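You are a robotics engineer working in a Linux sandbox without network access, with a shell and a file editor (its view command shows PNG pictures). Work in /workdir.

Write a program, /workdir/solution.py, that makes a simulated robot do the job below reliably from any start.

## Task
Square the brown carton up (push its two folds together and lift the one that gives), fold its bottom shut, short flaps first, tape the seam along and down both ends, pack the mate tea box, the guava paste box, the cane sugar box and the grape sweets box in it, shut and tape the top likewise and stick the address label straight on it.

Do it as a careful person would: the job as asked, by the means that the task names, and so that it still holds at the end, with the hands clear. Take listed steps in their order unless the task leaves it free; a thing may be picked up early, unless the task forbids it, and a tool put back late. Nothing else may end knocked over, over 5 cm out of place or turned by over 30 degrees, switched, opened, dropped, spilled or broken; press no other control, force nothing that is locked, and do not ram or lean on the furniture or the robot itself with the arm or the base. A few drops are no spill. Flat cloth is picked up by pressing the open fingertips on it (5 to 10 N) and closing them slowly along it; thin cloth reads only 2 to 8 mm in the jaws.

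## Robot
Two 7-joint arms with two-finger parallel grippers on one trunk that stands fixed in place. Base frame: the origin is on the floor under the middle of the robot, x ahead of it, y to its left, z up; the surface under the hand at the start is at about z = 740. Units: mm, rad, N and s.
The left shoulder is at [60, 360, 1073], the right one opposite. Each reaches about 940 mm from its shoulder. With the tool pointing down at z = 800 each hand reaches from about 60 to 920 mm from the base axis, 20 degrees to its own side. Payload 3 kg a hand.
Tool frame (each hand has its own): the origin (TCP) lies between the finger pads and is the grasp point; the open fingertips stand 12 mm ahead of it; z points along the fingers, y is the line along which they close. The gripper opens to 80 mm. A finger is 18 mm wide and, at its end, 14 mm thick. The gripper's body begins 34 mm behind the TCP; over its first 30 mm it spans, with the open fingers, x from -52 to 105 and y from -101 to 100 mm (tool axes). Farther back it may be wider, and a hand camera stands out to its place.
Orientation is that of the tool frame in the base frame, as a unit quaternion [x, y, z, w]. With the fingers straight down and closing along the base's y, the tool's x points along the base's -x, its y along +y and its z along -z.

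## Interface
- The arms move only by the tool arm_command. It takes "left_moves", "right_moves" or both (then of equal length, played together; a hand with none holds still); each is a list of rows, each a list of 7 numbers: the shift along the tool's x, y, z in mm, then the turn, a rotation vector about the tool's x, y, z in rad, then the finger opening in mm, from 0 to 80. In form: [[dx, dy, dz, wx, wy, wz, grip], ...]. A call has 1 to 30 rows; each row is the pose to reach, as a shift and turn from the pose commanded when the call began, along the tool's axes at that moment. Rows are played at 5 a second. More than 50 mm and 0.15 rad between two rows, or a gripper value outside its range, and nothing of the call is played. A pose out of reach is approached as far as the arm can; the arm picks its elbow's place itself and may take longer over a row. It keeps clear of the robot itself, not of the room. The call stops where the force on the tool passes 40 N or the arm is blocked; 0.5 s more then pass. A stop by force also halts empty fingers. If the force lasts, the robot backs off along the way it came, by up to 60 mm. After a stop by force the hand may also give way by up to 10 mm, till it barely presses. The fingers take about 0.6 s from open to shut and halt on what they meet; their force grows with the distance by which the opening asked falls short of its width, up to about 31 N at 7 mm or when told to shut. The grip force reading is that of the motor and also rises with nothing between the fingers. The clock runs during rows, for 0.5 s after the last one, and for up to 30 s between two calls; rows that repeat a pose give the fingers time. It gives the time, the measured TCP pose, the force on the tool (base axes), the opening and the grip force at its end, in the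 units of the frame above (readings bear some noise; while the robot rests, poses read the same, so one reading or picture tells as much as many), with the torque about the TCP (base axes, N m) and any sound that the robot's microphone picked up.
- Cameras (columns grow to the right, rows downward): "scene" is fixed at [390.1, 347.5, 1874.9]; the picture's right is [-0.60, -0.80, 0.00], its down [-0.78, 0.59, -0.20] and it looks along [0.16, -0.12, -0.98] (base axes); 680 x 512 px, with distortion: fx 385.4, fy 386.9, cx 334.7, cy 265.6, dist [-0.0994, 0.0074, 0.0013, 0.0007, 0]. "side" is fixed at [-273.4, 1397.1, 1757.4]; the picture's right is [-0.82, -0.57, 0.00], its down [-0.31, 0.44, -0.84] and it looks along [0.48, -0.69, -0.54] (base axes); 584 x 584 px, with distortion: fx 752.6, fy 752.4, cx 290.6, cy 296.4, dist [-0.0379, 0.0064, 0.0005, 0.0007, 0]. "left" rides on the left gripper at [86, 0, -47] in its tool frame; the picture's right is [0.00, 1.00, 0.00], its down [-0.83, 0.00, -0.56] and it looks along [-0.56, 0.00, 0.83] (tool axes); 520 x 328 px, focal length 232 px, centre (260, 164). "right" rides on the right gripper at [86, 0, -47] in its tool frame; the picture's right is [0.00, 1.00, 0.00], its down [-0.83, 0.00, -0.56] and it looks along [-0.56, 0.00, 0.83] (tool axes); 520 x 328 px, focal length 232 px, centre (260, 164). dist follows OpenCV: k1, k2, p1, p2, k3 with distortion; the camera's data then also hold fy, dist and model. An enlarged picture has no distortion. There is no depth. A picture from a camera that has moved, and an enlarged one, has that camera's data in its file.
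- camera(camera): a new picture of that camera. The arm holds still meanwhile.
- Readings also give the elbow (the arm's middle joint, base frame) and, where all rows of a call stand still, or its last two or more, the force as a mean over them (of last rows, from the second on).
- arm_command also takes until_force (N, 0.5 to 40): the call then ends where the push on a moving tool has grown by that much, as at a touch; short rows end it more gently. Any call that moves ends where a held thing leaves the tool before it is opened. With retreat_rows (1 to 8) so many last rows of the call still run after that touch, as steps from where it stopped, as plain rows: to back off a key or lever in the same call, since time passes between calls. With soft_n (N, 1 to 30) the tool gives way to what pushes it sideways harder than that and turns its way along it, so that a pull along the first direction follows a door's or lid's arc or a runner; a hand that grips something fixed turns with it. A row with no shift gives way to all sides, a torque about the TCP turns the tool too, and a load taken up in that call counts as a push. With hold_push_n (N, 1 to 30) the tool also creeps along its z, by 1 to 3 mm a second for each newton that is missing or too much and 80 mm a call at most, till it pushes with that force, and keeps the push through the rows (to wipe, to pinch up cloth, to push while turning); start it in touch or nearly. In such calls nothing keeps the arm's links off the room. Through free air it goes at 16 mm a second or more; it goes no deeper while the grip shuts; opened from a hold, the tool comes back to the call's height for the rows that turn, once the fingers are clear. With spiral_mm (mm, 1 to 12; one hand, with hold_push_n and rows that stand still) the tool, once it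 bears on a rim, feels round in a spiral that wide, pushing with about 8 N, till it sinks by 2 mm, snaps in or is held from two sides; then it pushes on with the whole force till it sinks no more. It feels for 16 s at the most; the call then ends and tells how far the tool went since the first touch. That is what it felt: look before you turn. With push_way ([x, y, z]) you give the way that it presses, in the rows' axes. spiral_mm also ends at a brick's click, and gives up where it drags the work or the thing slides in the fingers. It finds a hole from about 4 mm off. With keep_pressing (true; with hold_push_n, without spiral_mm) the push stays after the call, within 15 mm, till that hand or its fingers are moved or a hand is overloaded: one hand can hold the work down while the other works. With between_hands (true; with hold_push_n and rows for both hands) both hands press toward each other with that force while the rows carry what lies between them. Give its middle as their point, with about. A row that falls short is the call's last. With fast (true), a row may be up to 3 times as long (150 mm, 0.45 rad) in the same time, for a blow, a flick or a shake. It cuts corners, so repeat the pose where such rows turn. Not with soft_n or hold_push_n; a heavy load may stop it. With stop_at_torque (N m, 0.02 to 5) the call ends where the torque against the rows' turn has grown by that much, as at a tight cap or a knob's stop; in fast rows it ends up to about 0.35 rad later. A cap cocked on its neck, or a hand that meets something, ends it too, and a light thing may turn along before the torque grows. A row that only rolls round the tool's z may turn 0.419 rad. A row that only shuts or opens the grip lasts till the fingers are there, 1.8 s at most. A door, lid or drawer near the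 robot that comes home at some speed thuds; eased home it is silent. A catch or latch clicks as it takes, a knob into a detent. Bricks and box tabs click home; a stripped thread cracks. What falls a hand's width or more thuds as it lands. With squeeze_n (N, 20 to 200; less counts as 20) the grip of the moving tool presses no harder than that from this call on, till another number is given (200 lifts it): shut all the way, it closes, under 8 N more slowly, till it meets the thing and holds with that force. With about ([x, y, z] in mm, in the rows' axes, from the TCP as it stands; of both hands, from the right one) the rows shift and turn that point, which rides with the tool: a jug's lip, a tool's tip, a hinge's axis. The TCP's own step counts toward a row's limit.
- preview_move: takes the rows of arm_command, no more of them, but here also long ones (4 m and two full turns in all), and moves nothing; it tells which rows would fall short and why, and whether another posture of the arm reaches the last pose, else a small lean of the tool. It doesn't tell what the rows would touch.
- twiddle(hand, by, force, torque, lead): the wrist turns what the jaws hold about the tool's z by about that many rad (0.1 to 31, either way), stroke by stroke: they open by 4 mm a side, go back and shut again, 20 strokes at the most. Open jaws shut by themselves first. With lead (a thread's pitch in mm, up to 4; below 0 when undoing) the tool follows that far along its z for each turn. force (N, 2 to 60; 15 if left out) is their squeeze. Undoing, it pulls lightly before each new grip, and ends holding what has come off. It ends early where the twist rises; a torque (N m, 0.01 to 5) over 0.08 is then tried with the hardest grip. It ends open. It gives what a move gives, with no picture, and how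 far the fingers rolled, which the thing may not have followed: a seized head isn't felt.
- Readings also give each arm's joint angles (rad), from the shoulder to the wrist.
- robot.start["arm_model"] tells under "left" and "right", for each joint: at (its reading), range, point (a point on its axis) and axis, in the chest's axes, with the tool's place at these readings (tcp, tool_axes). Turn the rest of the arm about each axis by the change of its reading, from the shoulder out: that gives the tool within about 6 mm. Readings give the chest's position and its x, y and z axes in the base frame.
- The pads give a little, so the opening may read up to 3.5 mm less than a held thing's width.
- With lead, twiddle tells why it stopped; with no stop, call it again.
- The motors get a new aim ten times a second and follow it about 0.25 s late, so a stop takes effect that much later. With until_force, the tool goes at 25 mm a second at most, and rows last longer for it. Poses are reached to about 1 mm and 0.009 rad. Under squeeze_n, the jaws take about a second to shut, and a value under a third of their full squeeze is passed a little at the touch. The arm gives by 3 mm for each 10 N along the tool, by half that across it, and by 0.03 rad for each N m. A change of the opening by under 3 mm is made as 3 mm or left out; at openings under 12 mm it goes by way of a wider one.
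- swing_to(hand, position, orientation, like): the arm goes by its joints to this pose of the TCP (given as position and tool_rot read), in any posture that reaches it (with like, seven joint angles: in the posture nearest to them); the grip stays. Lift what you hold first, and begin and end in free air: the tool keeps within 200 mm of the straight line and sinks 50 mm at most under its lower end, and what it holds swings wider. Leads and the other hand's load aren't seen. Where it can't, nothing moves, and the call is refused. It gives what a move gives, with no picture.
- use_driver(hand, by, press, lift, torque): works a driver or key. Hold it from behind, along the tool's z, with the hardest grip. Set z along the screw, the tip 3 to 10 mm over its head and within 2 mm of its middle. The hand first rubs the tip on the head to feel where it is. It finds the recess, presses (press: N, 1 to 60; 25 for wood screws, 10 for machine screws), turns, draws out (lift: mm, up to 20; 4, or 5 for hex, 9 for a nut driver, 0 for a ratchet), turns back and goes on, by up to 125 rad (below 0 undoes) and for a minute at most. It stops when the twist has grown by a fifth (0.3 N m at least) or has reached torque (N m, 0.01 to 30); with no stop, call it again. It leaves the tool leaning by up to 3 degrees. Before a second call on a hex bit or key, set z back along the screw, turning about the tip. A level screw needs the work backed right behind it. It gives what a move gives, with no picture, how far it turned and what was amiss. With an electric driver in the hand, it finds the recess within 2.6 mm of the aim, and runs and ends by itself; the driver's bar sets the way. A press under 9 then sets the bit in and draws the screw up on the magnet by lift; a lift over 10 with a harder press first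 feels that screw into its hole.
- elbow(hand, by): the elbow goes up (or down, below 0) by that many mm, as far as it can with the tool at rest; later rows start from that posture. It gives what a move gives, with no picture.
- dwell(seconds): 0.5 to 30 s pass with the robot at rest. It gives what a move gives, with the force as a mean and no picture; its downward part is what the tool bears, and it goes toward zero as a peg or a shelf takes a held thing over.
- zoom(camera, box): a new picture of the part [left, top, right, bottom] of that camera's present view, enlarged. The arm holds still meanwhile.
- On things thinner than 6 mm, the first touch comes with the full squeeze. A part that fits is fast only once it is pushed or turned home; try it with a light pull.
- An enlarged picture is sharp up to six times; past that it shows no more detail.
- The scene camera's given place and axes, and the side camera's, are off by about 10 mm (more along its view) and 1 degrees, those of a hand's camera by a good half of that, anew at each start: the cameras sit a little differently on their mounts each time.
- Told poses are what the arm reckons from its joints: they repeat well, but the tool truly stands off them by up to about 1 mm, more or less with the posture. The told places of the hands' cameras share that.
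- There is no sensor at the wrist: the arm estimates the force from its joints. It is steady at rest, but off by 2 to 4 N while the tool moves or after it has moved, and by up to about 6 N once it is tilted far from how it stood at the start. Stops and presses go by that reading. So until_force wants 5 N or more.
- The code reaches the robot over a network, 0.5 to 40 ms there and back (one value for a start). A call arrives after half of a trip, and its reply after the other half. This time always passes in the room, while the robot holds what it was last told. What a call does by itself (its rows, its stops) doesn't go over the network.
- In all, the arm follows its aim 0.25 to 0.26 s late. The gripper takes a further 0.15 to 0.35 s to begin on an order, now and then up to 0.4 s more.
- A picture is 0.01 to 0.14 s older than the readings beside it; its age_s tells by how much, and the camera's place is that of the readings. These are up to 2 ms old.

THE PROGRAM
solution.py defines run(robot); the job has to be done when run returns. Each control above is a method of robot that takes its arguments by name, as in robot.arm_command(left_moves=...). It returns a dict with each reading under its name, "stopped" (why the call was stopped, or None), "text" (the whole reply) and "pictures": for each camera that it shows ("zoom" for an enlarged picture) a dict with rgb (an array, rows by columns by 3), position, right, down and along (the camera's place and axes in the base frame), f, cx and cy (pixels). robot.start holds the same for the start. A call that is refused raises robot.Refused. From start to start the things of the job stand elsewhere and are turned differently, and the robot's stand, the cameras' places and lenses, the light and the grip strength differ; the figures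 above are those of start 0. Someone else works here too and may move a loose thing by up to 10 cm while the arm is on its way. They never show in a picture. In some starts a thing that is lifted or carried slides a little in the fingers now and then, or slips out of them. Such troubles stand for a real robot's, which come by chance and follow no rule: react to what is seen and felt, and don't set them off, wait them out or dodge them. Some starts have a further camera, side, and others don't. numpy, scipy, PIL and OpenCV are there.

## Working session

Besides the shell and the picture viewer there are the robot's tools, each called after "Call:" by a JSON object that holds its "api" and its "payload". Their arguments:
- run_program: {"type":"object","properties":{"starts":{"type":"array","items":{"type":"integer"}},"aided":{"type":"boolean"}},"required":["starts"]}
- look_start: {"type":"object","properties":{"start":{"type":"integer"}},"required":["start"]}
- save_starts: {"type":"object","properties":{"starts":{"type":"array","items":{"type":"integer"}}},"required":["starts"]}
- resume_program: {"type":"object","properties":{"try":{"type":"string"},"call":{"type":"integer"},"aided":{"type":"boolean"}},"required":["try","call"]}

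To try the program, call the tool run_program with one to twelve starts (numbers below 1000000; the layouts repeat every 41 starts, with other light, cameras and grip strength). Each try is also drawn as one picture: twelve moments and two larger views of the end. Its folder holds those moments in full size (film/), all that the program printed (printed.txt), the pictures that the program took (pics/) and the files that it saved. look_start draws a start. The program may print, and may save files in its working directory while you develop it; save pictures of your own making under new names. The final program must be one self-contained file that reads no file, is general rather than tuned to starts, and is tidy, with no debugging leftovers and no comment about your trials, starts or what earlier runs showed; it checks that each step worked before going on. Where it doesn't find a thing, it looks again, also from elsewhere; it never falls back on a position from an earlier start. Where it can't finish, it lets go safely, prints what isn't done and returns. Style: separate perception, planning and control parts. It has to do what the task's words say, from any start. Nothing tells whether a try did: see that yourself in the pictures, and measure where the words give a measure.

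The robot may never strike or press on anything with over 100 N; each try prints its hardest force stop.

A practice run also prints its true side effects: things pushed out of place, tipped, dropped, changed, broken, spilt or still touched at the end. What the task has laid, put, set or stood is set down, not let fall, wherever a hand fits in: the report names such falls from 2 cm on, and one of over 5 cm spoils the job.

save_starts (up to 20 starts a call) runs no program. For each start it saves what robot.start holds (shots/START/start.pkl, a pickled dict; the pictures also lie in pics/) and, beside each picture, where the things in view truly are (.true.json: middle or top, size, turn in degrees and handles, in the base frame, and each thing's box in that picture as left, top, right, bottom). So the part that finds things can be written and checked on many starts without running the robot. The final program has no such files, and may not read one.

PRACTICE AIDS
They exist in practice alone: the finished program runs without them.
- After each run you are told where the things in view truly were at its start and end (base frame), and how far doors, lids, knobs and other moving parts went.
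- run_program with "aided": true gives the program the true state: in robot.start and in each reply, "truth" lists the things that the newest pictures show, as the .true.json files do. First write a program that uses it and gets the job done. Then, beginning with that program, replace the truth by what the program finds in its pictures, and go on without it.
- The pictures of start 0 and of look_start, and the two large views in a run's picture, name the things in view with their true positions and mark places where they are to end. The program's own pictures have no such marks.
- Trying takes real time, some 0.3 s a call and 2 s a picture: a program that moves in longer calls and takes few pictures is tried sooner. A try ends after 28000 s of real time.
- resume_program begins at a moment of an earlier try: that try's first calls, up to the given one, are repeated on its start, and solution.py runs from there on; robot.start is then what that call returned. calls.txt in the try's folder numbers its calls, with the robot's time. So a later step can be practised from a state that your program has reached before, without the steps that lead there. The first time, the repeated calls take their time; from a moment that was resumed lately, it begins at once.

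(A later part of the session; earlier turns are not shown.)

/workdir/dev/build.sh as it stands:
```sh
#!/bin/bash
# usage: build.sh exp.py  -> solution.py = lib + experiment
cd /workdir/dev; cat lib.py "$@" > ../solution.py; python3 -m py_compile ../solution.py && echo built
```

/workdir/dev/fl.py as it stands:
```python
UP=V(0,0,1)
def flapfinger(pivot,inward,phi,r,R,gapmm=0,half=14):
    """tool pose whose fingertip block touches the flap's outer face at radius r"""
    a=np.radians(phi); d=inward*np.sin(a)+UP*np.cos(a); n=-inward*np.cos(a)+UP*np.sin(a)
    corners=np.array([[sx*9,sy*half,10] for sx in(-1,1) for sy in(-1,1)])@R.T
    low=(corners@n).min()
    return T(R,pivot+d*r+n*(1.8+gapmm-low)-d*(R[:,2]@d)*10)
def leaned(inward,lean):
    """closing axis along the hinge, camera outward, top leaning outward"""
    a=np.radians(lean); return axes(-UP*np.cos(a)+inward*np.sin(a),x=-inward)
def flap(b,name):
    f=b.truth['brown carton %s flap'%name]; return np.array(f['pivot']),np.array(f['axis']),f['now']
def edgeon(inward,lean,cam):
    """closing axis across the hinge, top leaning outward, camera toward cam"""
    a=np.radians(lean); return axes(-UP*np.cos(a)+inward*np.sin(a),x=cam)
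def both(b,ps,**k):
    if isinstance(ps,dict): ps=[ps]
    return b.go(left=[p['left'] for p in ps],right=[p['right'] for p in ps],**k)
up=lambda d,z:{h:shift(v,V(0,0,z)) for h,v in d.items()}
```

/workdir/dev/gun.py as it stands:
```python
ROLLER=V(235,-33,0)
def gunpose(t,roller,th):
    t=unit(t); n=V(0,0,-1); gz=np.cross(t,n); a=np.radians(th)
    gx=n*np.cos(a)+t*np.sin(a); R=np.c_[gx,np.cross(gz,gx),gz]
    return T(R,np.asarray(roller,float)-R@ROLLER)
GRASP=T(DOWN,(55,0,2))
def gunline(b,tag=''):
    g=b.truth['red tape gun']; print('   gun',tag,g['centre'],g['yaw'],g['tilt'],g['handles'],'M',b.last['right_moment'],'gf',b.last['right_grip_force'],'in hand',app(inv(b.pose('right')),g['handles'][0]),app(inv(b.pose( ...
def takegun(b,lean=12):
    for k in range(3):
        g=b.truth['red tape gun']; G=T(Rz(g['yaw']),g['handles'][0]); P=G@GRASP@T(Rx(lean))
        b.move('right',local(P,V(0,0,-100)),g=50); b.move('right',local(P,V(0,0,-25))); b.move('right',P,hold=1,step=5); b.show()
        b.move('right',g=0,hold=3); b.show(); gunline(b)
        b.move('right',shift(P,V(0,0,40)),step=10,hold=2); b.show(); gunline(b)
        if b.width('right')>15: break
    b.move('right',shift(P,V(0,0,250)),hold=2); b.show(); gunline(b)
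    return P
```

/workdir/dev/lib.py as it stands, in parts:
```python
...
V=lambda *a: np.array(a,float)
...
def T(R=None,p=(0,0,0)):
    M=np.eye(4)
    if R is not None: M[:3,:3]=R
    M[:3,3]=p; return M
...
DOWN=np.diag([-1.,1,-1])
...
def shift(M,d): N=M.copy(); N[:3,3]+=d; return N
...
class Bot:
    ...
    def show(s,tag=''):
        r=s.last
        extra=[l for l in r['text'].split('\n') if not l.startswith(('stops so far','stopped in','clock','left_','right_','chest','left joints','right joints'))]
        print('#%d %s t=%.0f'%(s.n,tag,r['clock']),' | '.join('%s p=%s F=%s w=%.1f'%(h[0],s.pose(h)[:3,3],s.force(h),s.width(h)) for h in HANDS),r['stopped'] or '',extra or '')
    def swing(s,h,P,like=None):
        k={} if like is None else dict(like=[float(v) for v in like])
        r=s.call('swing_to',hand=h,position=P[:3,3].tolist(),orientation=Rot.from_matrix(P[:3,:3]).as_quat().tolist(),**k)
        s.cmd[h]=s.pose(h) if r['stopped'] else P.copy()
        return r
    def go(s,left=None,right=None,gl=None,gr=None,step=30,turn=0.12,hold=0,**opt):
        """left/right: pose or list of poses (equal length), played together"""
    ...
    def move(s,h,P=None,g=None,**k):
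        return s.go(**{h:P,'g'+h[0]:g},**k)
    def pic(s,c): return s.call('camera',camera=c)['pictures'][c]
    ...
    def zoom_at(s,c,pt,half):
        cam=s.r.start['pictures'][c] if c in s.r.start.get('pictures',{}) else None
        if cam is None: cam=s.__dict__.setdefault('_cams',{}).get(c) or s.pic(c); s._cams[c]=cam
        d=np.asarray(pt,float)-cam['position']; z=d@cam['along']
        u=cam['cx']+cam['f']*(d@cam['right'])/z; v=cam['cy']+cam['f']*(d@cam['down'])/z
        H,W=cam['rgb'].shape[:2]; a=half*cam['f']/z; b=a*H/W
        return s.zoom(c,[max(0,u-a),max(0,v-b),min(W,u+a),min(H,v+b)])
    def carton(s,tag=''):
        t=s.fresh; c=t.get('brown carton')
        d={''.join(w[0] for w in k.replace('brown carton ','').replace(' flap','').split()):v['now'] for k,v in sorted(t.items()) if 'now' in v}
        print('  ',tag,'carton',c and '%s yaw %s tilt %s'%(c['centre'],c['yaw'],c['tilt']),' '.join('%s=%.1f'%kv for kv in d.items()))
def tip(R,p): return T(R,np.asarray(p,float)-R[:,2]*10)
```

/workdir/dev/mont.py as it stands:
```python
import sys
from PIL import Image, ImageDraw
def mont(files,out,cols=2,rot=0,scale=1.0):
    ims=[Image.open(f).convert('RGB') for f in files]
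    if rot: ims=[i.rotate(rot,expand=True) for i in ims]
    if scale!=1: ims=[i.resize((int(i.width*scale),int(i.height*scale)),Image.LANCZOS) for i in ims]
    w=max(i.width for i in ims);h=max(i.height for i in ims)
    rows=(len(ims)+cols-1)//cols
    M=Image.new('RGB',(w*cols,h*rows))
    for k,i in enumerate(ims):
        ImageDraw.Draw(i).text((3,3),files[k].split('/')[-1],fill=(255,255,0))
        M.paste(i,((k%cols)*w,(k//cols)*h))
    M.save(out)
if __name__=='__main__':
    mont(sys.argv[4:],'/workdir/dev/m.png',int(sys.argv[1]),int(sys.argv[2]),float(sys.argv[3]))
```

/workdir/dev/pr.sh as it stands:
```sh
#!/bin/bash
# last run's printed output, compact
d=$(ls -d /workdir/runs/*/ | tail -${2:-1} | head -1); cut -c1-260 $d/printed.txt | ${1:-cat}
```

Call:
{"api": "resume_program", "payload": {"try": "runs/024_start0", "call": 115, "aided": true}}

```text
start 0: the program ran to its end; ended at 227 s after 32 calls; force stops 0; side effects: none; picture: runs/025_start0/film.png
truly, at the start (base frame, mm): brown carton middle [575.0, 155.0, 742.0], turned -90.0 degrees; mate tea box middle [506.0, 385.0, 759.0], turned -136.0 degrees; brown carton inside top [520.0, 155.0, 818.0], turned -90.0 degrees; guava paste box middle [439.0, 528.0, 757.0], turned 87.0 degrees; cane sugar box middle [619.0, 355.0, 755.0], turned -63.0 degrees; grape sweets box middle [719.0, 391.0, 756.0], turned 103.0 degrees; address label middle [565.0, -370.0, 815.0], turned -90.0 degrees; brown carton back top flap middle [674.0, 5.0, 751.0], turned to 0.0 degrees (shut 90.0, open 0.0); brown carton back wall middle [575.0, 5.0, 751.0], turned to 178.0 degrees (shut 90.0, open 0.0); red tape gun middle [614.0, -218.0, 769.0], turned 5.0 degrees; brown carton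 back bottom flap middle [476.0, 5.0, 751.0], turned to 0.0 degrees (shut 90.0, open 0.0); brown carton front top flap middle [674.0, 155.0, 742.0], turned to 0.0 degrees (shut 90.0, open 0.0); brown carton left top flap middle [670.0, 190.0, 748.0], turned to 0.0 degrees (shut 90.0, open 0.0); brown carton left bottom flap middle [480.0, 190.0, 748.0], turned to 0.0 degrees (shut 90.0, open 0.0); table football ball middle [557.0, 554.0, 763.0], turned -176.0 degrees; brown carton left wall middle [575.0, 190.0, 748.0], turned to 2.0 degrees (shut 90.0, open 0.0)
truly, at the end (base frame, mm): brown carton middle [604.0, 133.0, 876.0], turned 180.0 degrees; mate tea box middle [505.0, 386.0, 759.0], turned -136.0 degrees; brown carton inside top [604.0, 56.0, 931.0], turned 180.0 degrees; guava paste box middle [439.0, 528.0, 757.0], turned 87.0 degrees; cane sugar box middle [619.0, 355.0, 755.0], turned -63.0 degrees; grape sweets box middle [719.0, 391.0, 756.0], turned 103.0 degrees; address label middle [565.0, -370.0, 815.0], turned -90.0 degrees; brown carton back bottom flap middle [601.0, 8.0, 962.0], turned to 49.7 degrees (shut 90.0, open 0.0); brown carton front bottom flap middle [604.0, 104.0, 962.0], turned to 49.4 degrees (shut 90.0, open 0.0); brown carton right bottom flap middle [529.0, 56.0, 935.0], turned to 87.7 degrees (shut 90.0, open 0.0); brown carton left bottom flap middle [676.0, 56.0, 935.0], turned to 87.6 degrees (shut 90.0, open 0.0); brown carton back wall middle [601.0, -21.0, 876.0], turned to 91.0 degrees (shut 90.0, open 0.0); brown carton right wall middle [491.0, 56.0, 876.0], turned to 89.0 degrees (shut 90.0, open 0.0); brown carton left wall middle [715.0, 55.0, 876.0], turned to 89.0 degrees (shut 90.0, open 0.0); brown carton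 back top flap middle [601.0, -20.0, 778.0], turned to 1.4 degrees (shut 90.0, open 0.0); brown carton front top flap middle [604.0, 132.0, 778.0], turned to 0.7 degrees (shut 90.0, open 0.0)
truly, parts that move: brown carton back top flap turns from 90 (shut) to 0 (open) degrees: 0 at the start, 0 to 1.4 on the way, 1.4 at the end; brown carton back wall turns from 90 (shut) to 0 (open) degrees: 178 at the start, 90.4 to 178 on the way, 91 at the end; brown carton back bottom flap turns from 90 (shut) to 0 (open) degrees: 0 at the start, -2.5 to 90.3 on the way, 49.7 at the end; brown carton front top flap turns from 90 (shut) to 0 (open) degrees: 0 at the start, 0 to 1.4 on the way, 0.7 at the end; brown carton left top flap turns from 90 (shut) to 0 (open) degrees: 0 at the start, 0 to 0 on the way, 0 at the end; brown carton left bottom flap turns from 90 (shut) to 0 (open) degrees: 0 at the start, 0 to 148.6 on the way, 87.6 at the end; brown carton left wall turns from 90 (shut) to 0 (open) degrees: 2 at the start, 2 to 89.6 on the way, 89 at the end; brown carton right bottom flap turns from 90 (shut) to 0 (open) degrees: 62.8 at the start, 62.8 to 155.5 on the way, 87.7 at the end
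3 lb=86.3 lt=0.0 lw=87.4 rb=88.9 rt=-0.0 rw=87.4
    carton [605.0, 133.0, 876.0] yaw -180.0 tilt 90 bb=0.2 bt=1.1 bw=92.6 fb=0.3 lb=85.4 lw=87.4 rb=84.4 rt=-0.0 rw=87.4
    carton [605.0, 133.0, 876.0] yaw -180.0 tilt 90 bb=0.2 bt=1.1 bw=92.6 fb=0.3 lb=85.4 lw=87.4 rb=84.4 rw=87.4
[605. 133. 937.] [599. -21. 937.]
10 [ 1.1  5.3 -1.8] [ 2.1 -5.4  0.5] None
    carton [605.0, 133.0, 876.0] yaw 180.0 tilt 90 bb=8.6 bt=1.1 bw=92.0 fb=9.3 ft=1.1 lb=84.9 lw=88.0 rb=84.6 rw=88.0
20 [ 1.1  6.3 -2. ] [ 2.4 -8.2  0.3] None
    carton [604.0, 133.0, 876.0] yaw 180.0 tilt 90 bb=18.8 bt=1.1 bw=91.3 fb=18.9 ft=1.1 lb=84.8 lw=88.7 rb=84.8 rw=88.7
30 [-0.4  6.4 -1.5] [ 3.3 -6.9  1. ] None
    carton [604.0, 133.0, 876.0] yaw 180.0 tilt 90 bb=28.5 bt=1.1 bw=90.7 fb=28.5 ft=1.1 lb=85.3 lw=89.3 rb=85.3 rw=89.3
40 [0.  5.7 0.3] [ 4.3 -6.7  1.1] None
    carton [604.0, 133.0, 876.0] yaw 179.0 tilt 90 bb=38.1 bt=1.0 bw=90.4 fb=39.2 ft=1.1 lb=86.2 lw=89.6 rb=86.1 rw=89.6
50 [-0.1  3.6  2.1] [ 4.  -5.   3.2] None
    carton [604.0, 133.0, 876.0] yaw 179.0 tilt 90 bb=48.9 bt=1.0 bw=90.7 fb=49.2 ft=1.1 lb=87.4 lw=89.3 rb=87.4 rw=89.3
60 [-1.2  4.6  4.7] [-0.3 -5.   5.2] None
    carton [604.0, 133.0, 876.0] yaw 179.0 tilt 90 bb=56.7 bt=0.9 bw=90.7 fb=58.2 ft=1.3 lb=88.0 lw=89.3 rb=87.9 rw=89.3
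70 [ 0.2 -0.9  7.4] [3.9 0.6 9.6] None
    carton [604.0, 133.0, 876.0] yaw 179.0 tilt 90 bb=66.9 bt=0.8 bw=90.7 fb=67.1 ft=1.3 lb=88.5 lw=89.3 rb=88.5 rw=89.3
80 [ 0.8 -2.3  6.2] [2.2 3.7 7.5] None
    carton [604.0, 133.0, 876.0] yaw 179.0 tilt 90 bb=77.0 bt=0.8 bw=90.7 fb=77.2 ft=1.4 lb=89.0 lw=89.3 rb=89.0 rw=89.3
90 [ 2.5 -4.   5.5] [3.3 4.3 6.3] None
    carton [604.0, 133.0, 876.0] yaw 179.0 tilt 90 bb=86.4 bt=1.3 bw=90.7 fb=85.0 ft=0.8 lb=89.4 lw=89.3 rb=89.5 rw=89.3
95 [ 2.3 -4.9  5.7] [2.  5.2 8.6] None
    carton [604.0, 133.0, 876.0] yaw 179.0 tilt 90 bb=90.3 bt=1.2 bw=90.7 fb=89.7 ft=0.9 lb=90.0 lw=89.3 rb=90.0 rw=89.3
100 [-0.1 -5.8 11.8] [ 3.   6.8 13.4] None
    carton [604.0, 133.0, 876.0] yaw 179.0 tilt 90 bb=90.3 bt=1.3 bw=90.7 fb=90.3 ft=0.8 lb=90.0 lw=89.3 rb=90.0 rw=89.3
105 [ 1.5 -7.4 16.7] [ 2.5  6.9 17. ] None
    carton [604.0, 133.0, 876.0] yaw 179.0 tilt 90 bb=90.3 bt=1.3 bw=90.7 fb=90.3 ft=0.9 lb=90.0 lw=89.3 rb=90.0 rw=89.3
    carton [604.0, 133.0, 876.0] yaw 180.0 tilt 90 bb=49.7 bt=1.4 bw=91.0 fb=49.4 ft=0.7 lb=87.6 lw=89.0 rb=87.7 rw=89.0
    carton [604.0, 133.0, 876.0] yaw 180.0 tilt 90 bb=49.7 bt=1.4 bw=91.0 fb=49.4 ft=0.7 lb=87.6 lw=89.0 rb=87.7 rw=89.0
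```

```bash
cd /workdir; dev/pr.sh | cut -c1-150 | head -12;  python3 dev/mont.py 3 0 0.8 $(ls $(ls -d runs/*/ | tail -1)pics/*zoom.png | tail -2)
```

```text
    carton [519.0, 55.0, 876.0] yaw -89.0 tilt 90 bb=-0.2 bw=92.6 fb=0.3 lb=86.3 lt=0.0 lw=87.4 rb=88.9 rt=-0.0 rw=87.4
    carton [605.0, 133.0, 876.0] yaw -180.0 tilt 90 bb=0.2 bt=1.1 bw=92.6 fb=0.3 lb=85.4 lw=87.4 rb=84.4 rt=-0.0 rw=87.4
    carton [605.0, 133.0, 876.0] yaw -180.0 tilt 90 bb=0.2 bt=1.1 bw=92.6 fb=0.3 lb=85.4 lw=87.4 rb=84.4 rw=87.4
[605. 133. 937.] [599. -21. 937.]
10 [ 1.1  5.3 -1.8] [ 2.1 -5.4  0.5] None
    carton [605.0, 133.0, 876.0] yaw 180.0 tilt 90 bb=8.6 bt=1.1 bw=92.0 fb=9.3 ft=1.1 lb=84.9 lw=88.0 rb=84.6 rw=88.0
20 [ 1.1  6.3 -2. ] [ 2.4 -8.2  0.3] None
    carton [604.0, 133.0, 876.0] yaw 180.0 tilt 90 bb=18.8 bt=1.1 bw=91.3 fb=18.9 ft=1.1 lb=84.8 lw=88.7 rb=84.8 rw=88.7
30 [-0.4  6.4 -1.5] [ 3.3 -6.9  1. ] None
    carton [604.0, 133.0, 876.0] yaw 180.0 tilt 90 bb=28.5 bt=1.1 bw=90.7 fb=28.5 ft=1.1 lb=85.3 lw=89.3 rb=85.3 rw=89.3
40 [0.  5.7 0.3] [ 4.3 -6.7  1.1] None
    carton [604.0, 133.0, 876.0] yaw 179.0 tilt 90 bb=38.1 bt=1.0 bw=90.4 fb=39.2 ft=1.1 lb=86.2 lw=89.6 rb=86.1 rw=89.6
```

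View /workdir/dev/m.png

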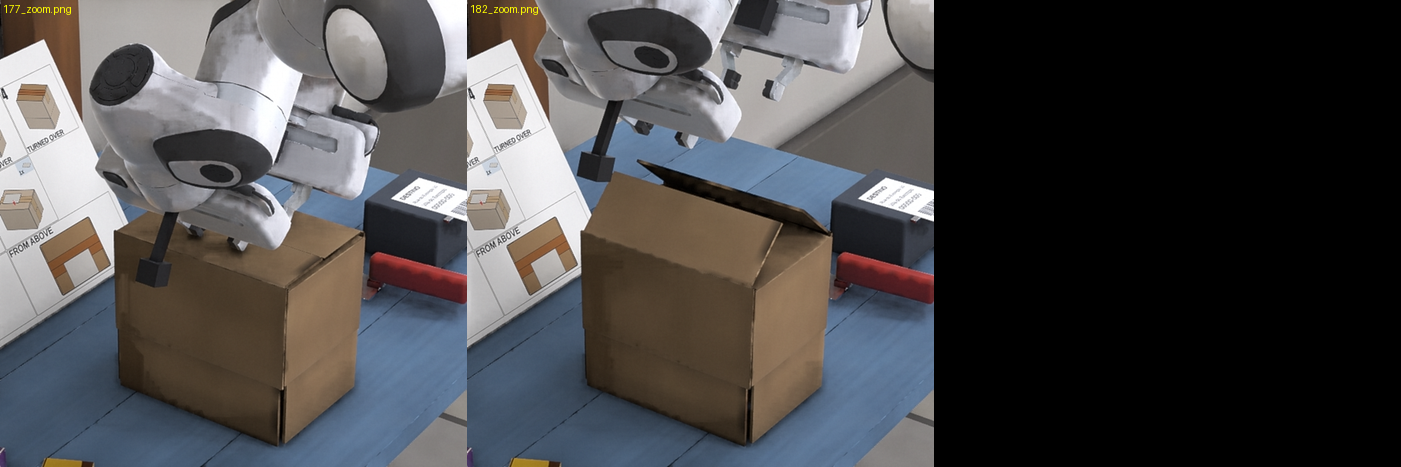

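```bash
cd /workdir
cat > dev/e1.py <<'E'
def run(robot):
    b=Bot(robot); b.pic('side'); b.carton()
    X,Y,TOP=602.5,56,939
    RL=Ry(-25)@DOWN
    b.go(left=tip(RL,(535,Y,1050)),right=T(DOWN,(600,-240,1080)),gl=50)
    b.move('left',tip(RL,(535,Y,995))); b.move('left',tip(RL,(535,Y,TOP+4)),step=8,hold=1); b.show(); b.carton()
    b.move('left',tip(RL,(535,Y,TOP-3)),step=3,hold=2); b.show(); b.carton()
    b.pic('scene'); takegun(b)
    t=V(-1,0,0)
    H=lambda x,z,th: gunpose(t,(x,Y,z),th)@GRASP
    b.move('right',shift(b.cmd['right'],V(30,0,130)))
    b.swing('right',shift(H(760,1000,20),V(0,-150,0)),like=[-0.46,0.42,0.87,1.92,1.54,1.09,0.89]); b.show()
    b.move('right',H(760,1000,20)); b.move('right',H(745,885,20),hold=1); b.show(); gunline(b)
    for x in (730,727,724):
        b.move('right',H(x,885,20),step=3,hold=2); b.show(x); b.carton()
    b.zoom_at('side',(650,60,930),200)
    for z in (900,915,930):
        b.move('right',H(724,z,20),step=5,hold=1); b.show(z); b.carton()
    b.zoom_at('side',(650,60,930),200)
    for a in (30,60,90):
        b.move('right',H(716.5+8*np.cos(np.radians(a)),TOP+8*np.sin(np.radians(a)),20),step=4,hold=1); b.show(a); b.carton()
    for x in (700,680,660):
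        b.move('right',H(x,TOP+8,20),step=7,hold=1); b.show(x); b.carton()
    b.zoom_at('side',(650,60,930),200); b.zoom_at('scene',(650,60,930),200); gunline(b)
E
dev/build.sh fl.py gun.py e1.py; tail -1 runs/025_start0/calls.txt
```

```text
built
147 227.3 s zoom
```

Call:
{"api": "resume_program", "payload": {"try": "runs/025_start0", "call": 147, "aided": true}}

```text
start 0: the program crashed; ended at 235 s after 6 calls; force stops 0; side effects: parcel back bottom is still touched; parcel front bottom is still touched; picture: runs/026_start0/film.png
truly, at the start (base frame, mm): brown carton middle [575.0, 155.0, 742.0], turned -90.0 degrees; mate tea box middle [506.0, 385.0, 759.0], turned -136.0 degrees; brown carton inside top [520.0, 155.0, 818.0], turned -90.0 degrees; guava paste box middle [439.0, 528.0, 757.0], turned 87.0 degrees; cane sugar box middle [619.0, 355.0, 755.0], turned -63.0 degrees; grape sweets box middle [719.0, 391.0, 756.0], turned 103.0 degrees; address label middle [565.0, -370.0, 815.0], turned -90.0 degrees; brown carton back top flap middle [674.0, 5.0, 751.0], turned to 0.0 degrees (shut 90.0, open 0.0); brown carton back wall middle [575.0, 5.0, 751.0], turned to 178.0 degrees (shut 90.0, open 0.0); red tape gun middle [614.0, -218.0, 769.0], turned 5.0 degrees; brown carton back bottom flap middle [476.0, 5.0, 751.0], turned to 0.0 degrees (shut 90.0, open 0.0); brown carton front top flap middle [674.0, 155.0, 742.0], turned to 0.0 degrees (shut 90.0, open 0.0); brown carton left top flap middle [670.0, 190.0, 748.0], turned to 0.0 degrees (shut 90.0, open 0.0); brown carton left bottom flap middle [480.0, 190.0, 748.0], turned to 0.0 degrees (shut 90.0, open 0.0); table football ball middle [557.0, 554.0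, 763.0], turned -176.0 degrees; brown carton left wall middle [575.0, 190.0, 748.0], turned to 2.0 degrees (shut 90.0, open 0.0)
truly, at the end (base frame, mm): brown carton middle [603.0, 132.0, 876.0], turned 180.0 degrees; mate tea box middle [505.0, 386.0, 759.0], turned -136.0 degrees; brown carton inside top [603.0, 55.0, 931.0], turned 180.0 degrees; guava paste box middle [439.0, 528.0, 757.0], turned 87.0 degrees; cane sugar box middle [619.0, 355.0, 755.0], turned -63.0 degrees; grape sweets box middle [719.0, 391.0, 756.0], turned 103.0 degrees; address label middle [565.0, -370.0, 815.0], turned -90.0 degrees; brown carton right bottom flap middle [528.0, 55.0, 933.0], turned to 90.0 degrees (shut 90.0, open 0.0); brown carton back bottom flap middle [601.0, 16.0, 937.0], turned to 90.3 degrees (shut 90.0, open 0.0); brown carton front bottom flap middle [603.0, 94.0, 937.0], turned to 90.3 degrees (shut 90.0, open 0.0); brown carton right wall middle [490.0, 55.0, 876.0], turned to 89.3 degrees (shut 90.0, open 0.0); brown carton back wall middle [601.0, -22.0, 876.0], turned to 90.7 degrees (shut 90.0, open 0.0); brown carton left bottom flap middle [676.0, 55.0, 933.0], turned to 90.0 degrees (shut 90.0, open 0.0); brown carton right top flap middle [490.0, 56.0, 782.0], turned to -0.0 degrees (shut 90.0, open 0.0); brown carton left wall middle [714.0, 55.0, 876.0], turned to 89.3 degrees (shut 90.0, open 0.0); brown carton back top flap middle [601.0, -21.0, 778.0], turned to 1.7 degrees (shut 90.0, open 0.0)
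truly, parts that move: brown carton back top flap turns from 90 (shut) to 0 (open) degrees: 0 at the start, 0 to 1.7 on the way, 1.7 at the end; brown carton back wall turns from 90 (shut) to 0 (open) degrees: 178 at the start, 90.3 to 178 on the way, 90.7 at the end; brown carton back bottom flap turns from 90 (shut) to 0 (open) degrees: 0 at the start, -2.5 to 90.3 on the way, 90.3 at the end; brown carton front top flap turns from 90 (shut) to 0 (open) degrees: 0 at the start, 0 to 1.2 on the way, 1 at the end; brown carton left top flap turns from 90 (shut) to 0 (open) degrees: 0 at the start, 0 to 0 on the way, 0 at the end; brown carton left bottom flap turns from 90 (shut) to 0 (open) degrees: 0 at the start, 0 to 90 on the way, 90 at the end; brown carton left wall turns from 90 (shut) to 0 (open) degrees: 2 at the start, 2 to 89.7 on the way, 89.3 at the end; brown carton right bottom flap turns from 90 (shut) to 0 (open) degrees: 88.9 at the start, 84.4 to 90 on the way, 90 at the end
    carton [603.0, 133.0, 876.0] yaw 180.0 tilt 90 bb=49.8 bt=1.1 bw=90.8 fb=49.4 ft=1.0 lb=87.5 lw=89.2 rb=87.5 rw=89.2
#4  t=234 l p=[530.9  54.2 954.7] F=[ 2.8 -0.4  7. ] w=49.3 | r p=[ 600.9 -239.7 1078.5] F=[ 1.5 -0.2 -1.1] w=40.0  
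    carton [603.0, 133.0, 876.0] yaw 180.0 tilt 90 bb=87.5 bt=1.2 bw=90.7 fb=88.0 lb=89.6 lw=89.2 rb=89.6 rt=-0.0 rw=89.3
#5  t=235 l p=[531.1  53.3 952.4] F=[ 0.2  0.5 21.2] w=49.1 | r p=[ 600.6 -239.7 1078.7] F=[ 1.5 -0.2 -1. ] w=40.0  
    carton [603.0, 132.0, 876.0] yaw 180.0 tilt 90 bb=90.3 bt=1.7 bw=90.7 fb=90.3 lb=90.0 lw=89.3 rb=90.0 rt=-0.0 rw=89.3
Traceback (most recent call last):
  File "solution.py", line 152, in run
    b.pic('scene'); takegun(b)
                    ~~~~~~~^^^
  File "solution.py", line 138, in takegun
    g=b.truth['red tape gun']; G=T(Rz(g['yaw']),g['handles'][0]); P=G@GRASP@T(Rx(lean))
      ~~~~~~~^^^^^^^^^^^^^^^^
KeyError: 'red tape gun'
```

```bash
cd /workdir; dev/pr.sh | cut -c1-170 | head -32;  python3 dev/mont.py 2 0 1 $(ls $(ls -d runs/*/ | tail -1)pics/*zoom.png | tail -4)
```

```text
    carton [603.0, 133.0, 876.0] yaw 180.0 tilt 90 bb=49.8 bt=1.1 bw=90.8 fb=49.4 ft=1.0 lb=87.5 lw=89.2 rb=87.5 rw=89.2
#4  t=234 l p=[530.9  54.2 954.7] F=[ 2.8 -0.4  7. ] w=49.3 | r p=[ 600.9 -239.7 1078.5] F=[ 1.5 -0.2 -1.1] w=40.0  
    carton [603.0, 133.0, 876.0] yaw 180.0 tilt 90 bb=87.5 bt=1.2 bw=90.7 fb=88.0 lb=89.6 lw=89.2 rb=89.6 rt=-0.0 rw=89.3
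#5  t=235 l p=[531.1  53.3 952.4] F=[ 0.2  0.5 21.2] w=49.1 | r p=[ 600.6 -239.7 1078.7] F=[ 1.5 -0.2 -1. ] w=40.0  
    carton [603.0, 132.0, 876.0] yaw 180.0 tilt 90 bb=90.3 bt=1.7 bw=90.7 fb=90.3 lb=90.0 lw=89.3 rb=90.0 rt=-0.0 rw=89.3
Traceback (most recent call last):
  File "solution.py", line 152, in run
    b.pic('scene'); takegun(b)
                    ~~~~~~~^^^
  File "solution.py", line 138, in takegun
    g=b.truth['red tape gun']; G=T(Rz(g['yaw']),g['handles'][0]); P=G@GRASP@T(Rx(lean))
      ~~~~~~~^^^^^^^^^^^^^^^^
KeyError: 'red tape gun'
```

View /workdir/dev/m.png

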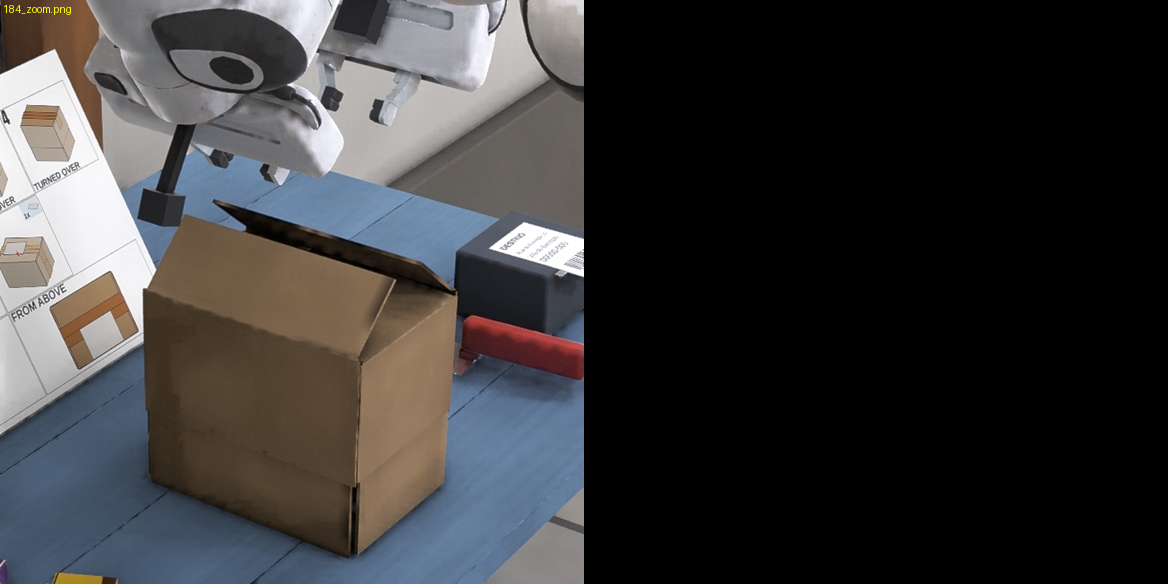

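```bash
cd /workdir; sed -i "s/b.pic('scene'); takegun(b)/b.pic('right'); takegun(b); b.pic('side')/" dev/e1.py; dev/build.sh fl.py gun.py e1.py
```

```text
built
```

Call:
{"api": "resume_program", "payload": {"try": "runs/025_start0", "call": 147, "aided": true}}

```text
start 0: the program crashed; ended at 248 s after 15 calls; force stops 0; side effects: parcel back bottom is still touched; parcel front bottom is still touched; parcel gun is still touched; picture: runs/027_start0/film.png
truly, at the start (base frame, mm): brown carton middle [575.0, 155.0, 742.0], turned -90.0 degrees; mate tea box middle [506.0, 385.0, 759.0], turned -136.0 degrees; brown carton inside top [520.0, 155.0, 818.0], turned -90.0 degrees; guava paste box middle [439.0, 528.0, 757.0], turned 87.0 degrees; cane sugar box middle [619.0, 355.0, 755.0], turned -63.0 degrees; grape sweets box middle [719.0, 391.0, 756.0], turned 103.0 degrees; address label middle [565.0, -370.0, 815.0], turned -90.0 degrees; brown carton back top flap middle [674.0, 5.0, 751.0], turned to 0.0 degrees (shut 90.0, open 0.0); brown carton back wall middle [575.0, 5.0, 751.0], turned to 178.0 degrees (shut 90.0, open 0.0); red tape gun middle [614.0, -218.0, 769.0], turned 5.0 degrees; brown carton back bottom flap middle [476.0, 5.0, 751.0], turned to 0.0 degrees (shut 90.0, open 0.0); brown carton front top flap middle [674.0, 155.0, 742.0], turned to 0.0 degrees (shut 90.0, open 0.0); brown carton left top flap middle [670.0, 190.0, 748.0], turned to 0.0 degrees (shut 90.0, open 0.0); brown carton left bottom flap middle [480.0, 190.0, 748.0], turned to 0.0 degrees (shut 90.0, open 0.0); table football ball middle [557.0, 554.0, 763.0], turned -176.0 degrees; brown carton left wall middle [575.0, 190.0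, 748.0], turned to 2.0 degrees (shut 90.0, open 0.0)
truly, at the end (base frame, mm): brown carton middle [603.0, 131.0, 876.0], turned 180.0 degrees; mate tea box middle [505.0, 386.0, 759.0], turned -136.0 degrees; brown carton inside top [603.0, 55.0, 931.0], turned 180.0 degrees; guava paste box middle [439.0, 528.0, 757.0], turned 87.0 degrees; cane sugar box middle [619.0, 355.0, 755.0], turned -63.0 degrees; grape sweets box middle [719.0, 391.0, 756.0], turned 103.0 degrees; address label middle [565.0, -370.0, 815.0], turned -90.0 degrees; brown carton right bottom flap middle [528.0, 54.0, 933.0], turned to 90.0 degrees (shut 90.0, open 0.0); red tape gun middle [644.0, -218.0, 1147.0], turned 5.0 degrees; brown carton back bottom flap middle [601.0, 16.0, 937.0], turned to 90.3 degrees (shut 90.0, open 0.0); brown carton front bottom flap middle [603.0, 93.0, 937.0], turned to 90.3 degrees (shut 90.0, open 0.0); brown carton right wall middle [490.0, 55.0, 876.0], turned to 89.2 degrees (shut 90.0, open 0.0); brown carton back wall middle [601.0, -22.0, 876.0], turned to 90.8 degrees (shut 90.0, open 0.0); brown carton left bottom flap middle [676.0, 55.0, 933.0], turned to 90.0 degrees (shut 90.0, open 0.0); brown carton right top flap middle [490.0, 55.0, 782.0], turned to -0.0 degrees (shut 90.0, open 0.0); brown carton left wall middle [714.0, 54.0, 876.0], turned to 89.2 degrees (shut 90.0, open 0.0)
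truly, parts that move: brown carton back top flap turns from 90 (shut) to 0 (open) degrees: 0 at the start, 0 to 2.1 on the way, 2.1 at the end; brown carton back wall turns from 90 (shut) to 0 (open) degrees: 178 at the start, 90.8 to 178 on the way, 90.8 at the end; brown carton back bottom flap turns from 90 (shut) to 0 (open) degrees: 0 at the start, 0 to 90.3 on the way, 90.3 at the end; brown carton front top flap turns from 90 (shut) to 0 (open) degrees: 0 at the start, 0 to 1 on the way, 0.3 at the end; brown carton left top flap turns from 90 (shut) to 0 (open) degrees: 0 at the start, 0 to 0 on the way, 0 at the end; brown carton left bottom flap turns from 90 (shut) to 0 (open) degrees: 0 at the start, 0 to 90 on the way, 90 at the end; brown carton left wall turns from 90 (shut) to 0 (open) degrees: 2 at the start, 2 to 89.2 on the way, 89.2 at the end; brown carton front bottom flap turns from 90 (shut) to 0 (open) degrees: 49.4 at the start, 49.4 to 90.3 on the way, 90.3 at the end
0, 876.0] yaw 180.0 tilt 90 bb=49.8 bw=90.8 fb=49.4 ft=1.0 lb=87.5 lt=0.0 lw=89.2 rb=87.5 rt=-0.0 rw=89.2
#4  t=234 l p=[531.1  54.5 954.9] F=[ 2.1 -0.7  7.2] w=49.3 | r p=[ 600.7 -239.6 1078.4] F=[ 1.6  0.  -1.4] w=40.0  
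    carton [603.0, 132.0, 876.0] yaw 180.0 tilt 90 bb=87.3 bw=90.8 fb=87.8 ft=0.9 lb=89.6 lt=0.0 lw=89.2 rb=89.6 rt=-0.0 rw=89.2
#5  t=235 l p=[531.1  53.4 952.4] F=[-0.2  0.2 20.8] w=49.1 | r p=[ 600.4 -239.6 1078.6] F=[ 1.7  0.1 -1.4] w=40.0  
    carton [603.0, 132.0, 876.0] yaw 180.0 tilt 90 bb=90.3 bw=90.8 fb=90.3 ft=0.3 lb=90.0 lt=0.0 lw=89.2 rb=90.0 rt=-0.0 rw=89.2
#9  t=240 l p=[531.1  53.3 952.4] F=[ 0.  -0.1 20.3] w=49.1 | r p=[ 577.4 -236.8  769.4] F=[ 1.4  0.1 -1.3] w=50.1  
#10  t=242 l p=[531.1  53.3 952.4] F=[ 0.3 -0.5 20.3] w=49.1 | r p=[ 577.8 -234.9  772.8] F=[0.6 0.4 2.7] w=23.1  
   gun  [614.0, -214.0, 772.0] 6.0 7 [[523.0, -241.0, 774.0]] M [0.51, 0.11, -0.02] gf 30.9 in hand [55.1 -0.9 -1.2] [-38.1  17.1  -2.4]
#11  t=244 l p=[531.1  53.2 952.4] F=[ 0.3 -0.8 20. ] w=49.1 | r p=[ 576.7 -236.6  808.9] F=[ 2.1  0.4 -5.9] w=22.0  
   gun  [613.0, -216.0, 807.0] 5.0 12 [[521.0, -242.0, 810.0]] M [-0.07, 0.42, -0.04] gf 30.9 in hand [56.  -0.6 -1.1] [-38.   17.3  -1.6]
#12  t=246 l p=[531.1  53.1 952.4] F=[-0.2 -0.1 20.3] w=49.1 | r p=[ 577.2 -237.7 1019.8] F=[ 1.9  0.1 -5.4] w=22.0  
   gun  [614.0, -217.0, 1017.0] 5.0 12 [[522.0, -243.0, 1021.0]] M [-0.12, 0.41, -0.01] gf 30.9 in hand [55.5 -0.5 -1.1] [-38.5  17.5  -0.8]
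Traceback (most recent call last):
  File "solution.py", line 156, in run
    b.swing('right',shift(H(760,1000,20),V(0,-150,0)),like=[-0.46,0.42,0.87,1.92,1.54,1.09,0.89]); b.show()
    ~~~~~~~^^^^^^^^^^^^^^^^^^^^^^^^^^^^^^^^^^^^^^^^^^^^^^^^^^^^^^^^^^^^^^^^^^^^^^^^^^^^^^^^^^^^^^
  File "solution.py", line 61, in swing
    r=s.call('swing_to',hand=h,position=P[:3,3].tolist(),orientation=Rot.from_matrix(P[:3,:3]).as_quat().tolist(),**k)
  File "solution.py", line 50, in call
    return s.note(getattr(s.r,name)(**k))
                  ~~~~~~~~~~~~~~~~~^^^^^
Refused: it found no way there; nothing moved
```

```bash
cd /workdir; dev/pr.sh | cut -c1-170 | sed -n '12,28p';  python3 dev/mont.py 2 0 1 $(ls $(ls -d runs/*/ | tail -1)pics/*zoom.png | tail -4)
```

```text
   gun  [614.0, -217.0, 1017.0] 5.0 12 [[522.0, -243.0, 1021.0]] M [-0.12, 0.41, -0.01] gf 30.9 in hand [55.5 -0.5 -1.1] [-38.5  17.5  -0.8]
Traceback (most recent call last):
  File "solution.py", line 156, in run
    b.swing('right',shift(H(760,1000,20),V(0,-150,0)),like=[-0.46,0.42,0.87,1.92,1.54,1.09,0.89]); b.show()
    ~~~~~~~^^^^^^^^^^^^^^^^^^^^^^^^^^^^^^^^^^^^^^^^^^^^^^^^^^^^^^^^^^^^^^^^^^^^^^^^^^^^^^^^^^^^^^
  File "solution.py", line 61, in swing
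    r=s.call('swing_to',hand=h,position=P[:3,3].tolist(),orientation=Rot.from_matrix(P[:3,:3]).as_quat().tolist(),**k)
  File "solution.py", line 50, in call
    return s.note(getattr(s.r,name)(**k))
                  ~~~~~~~~~~~~~~~~~^^^^^
```

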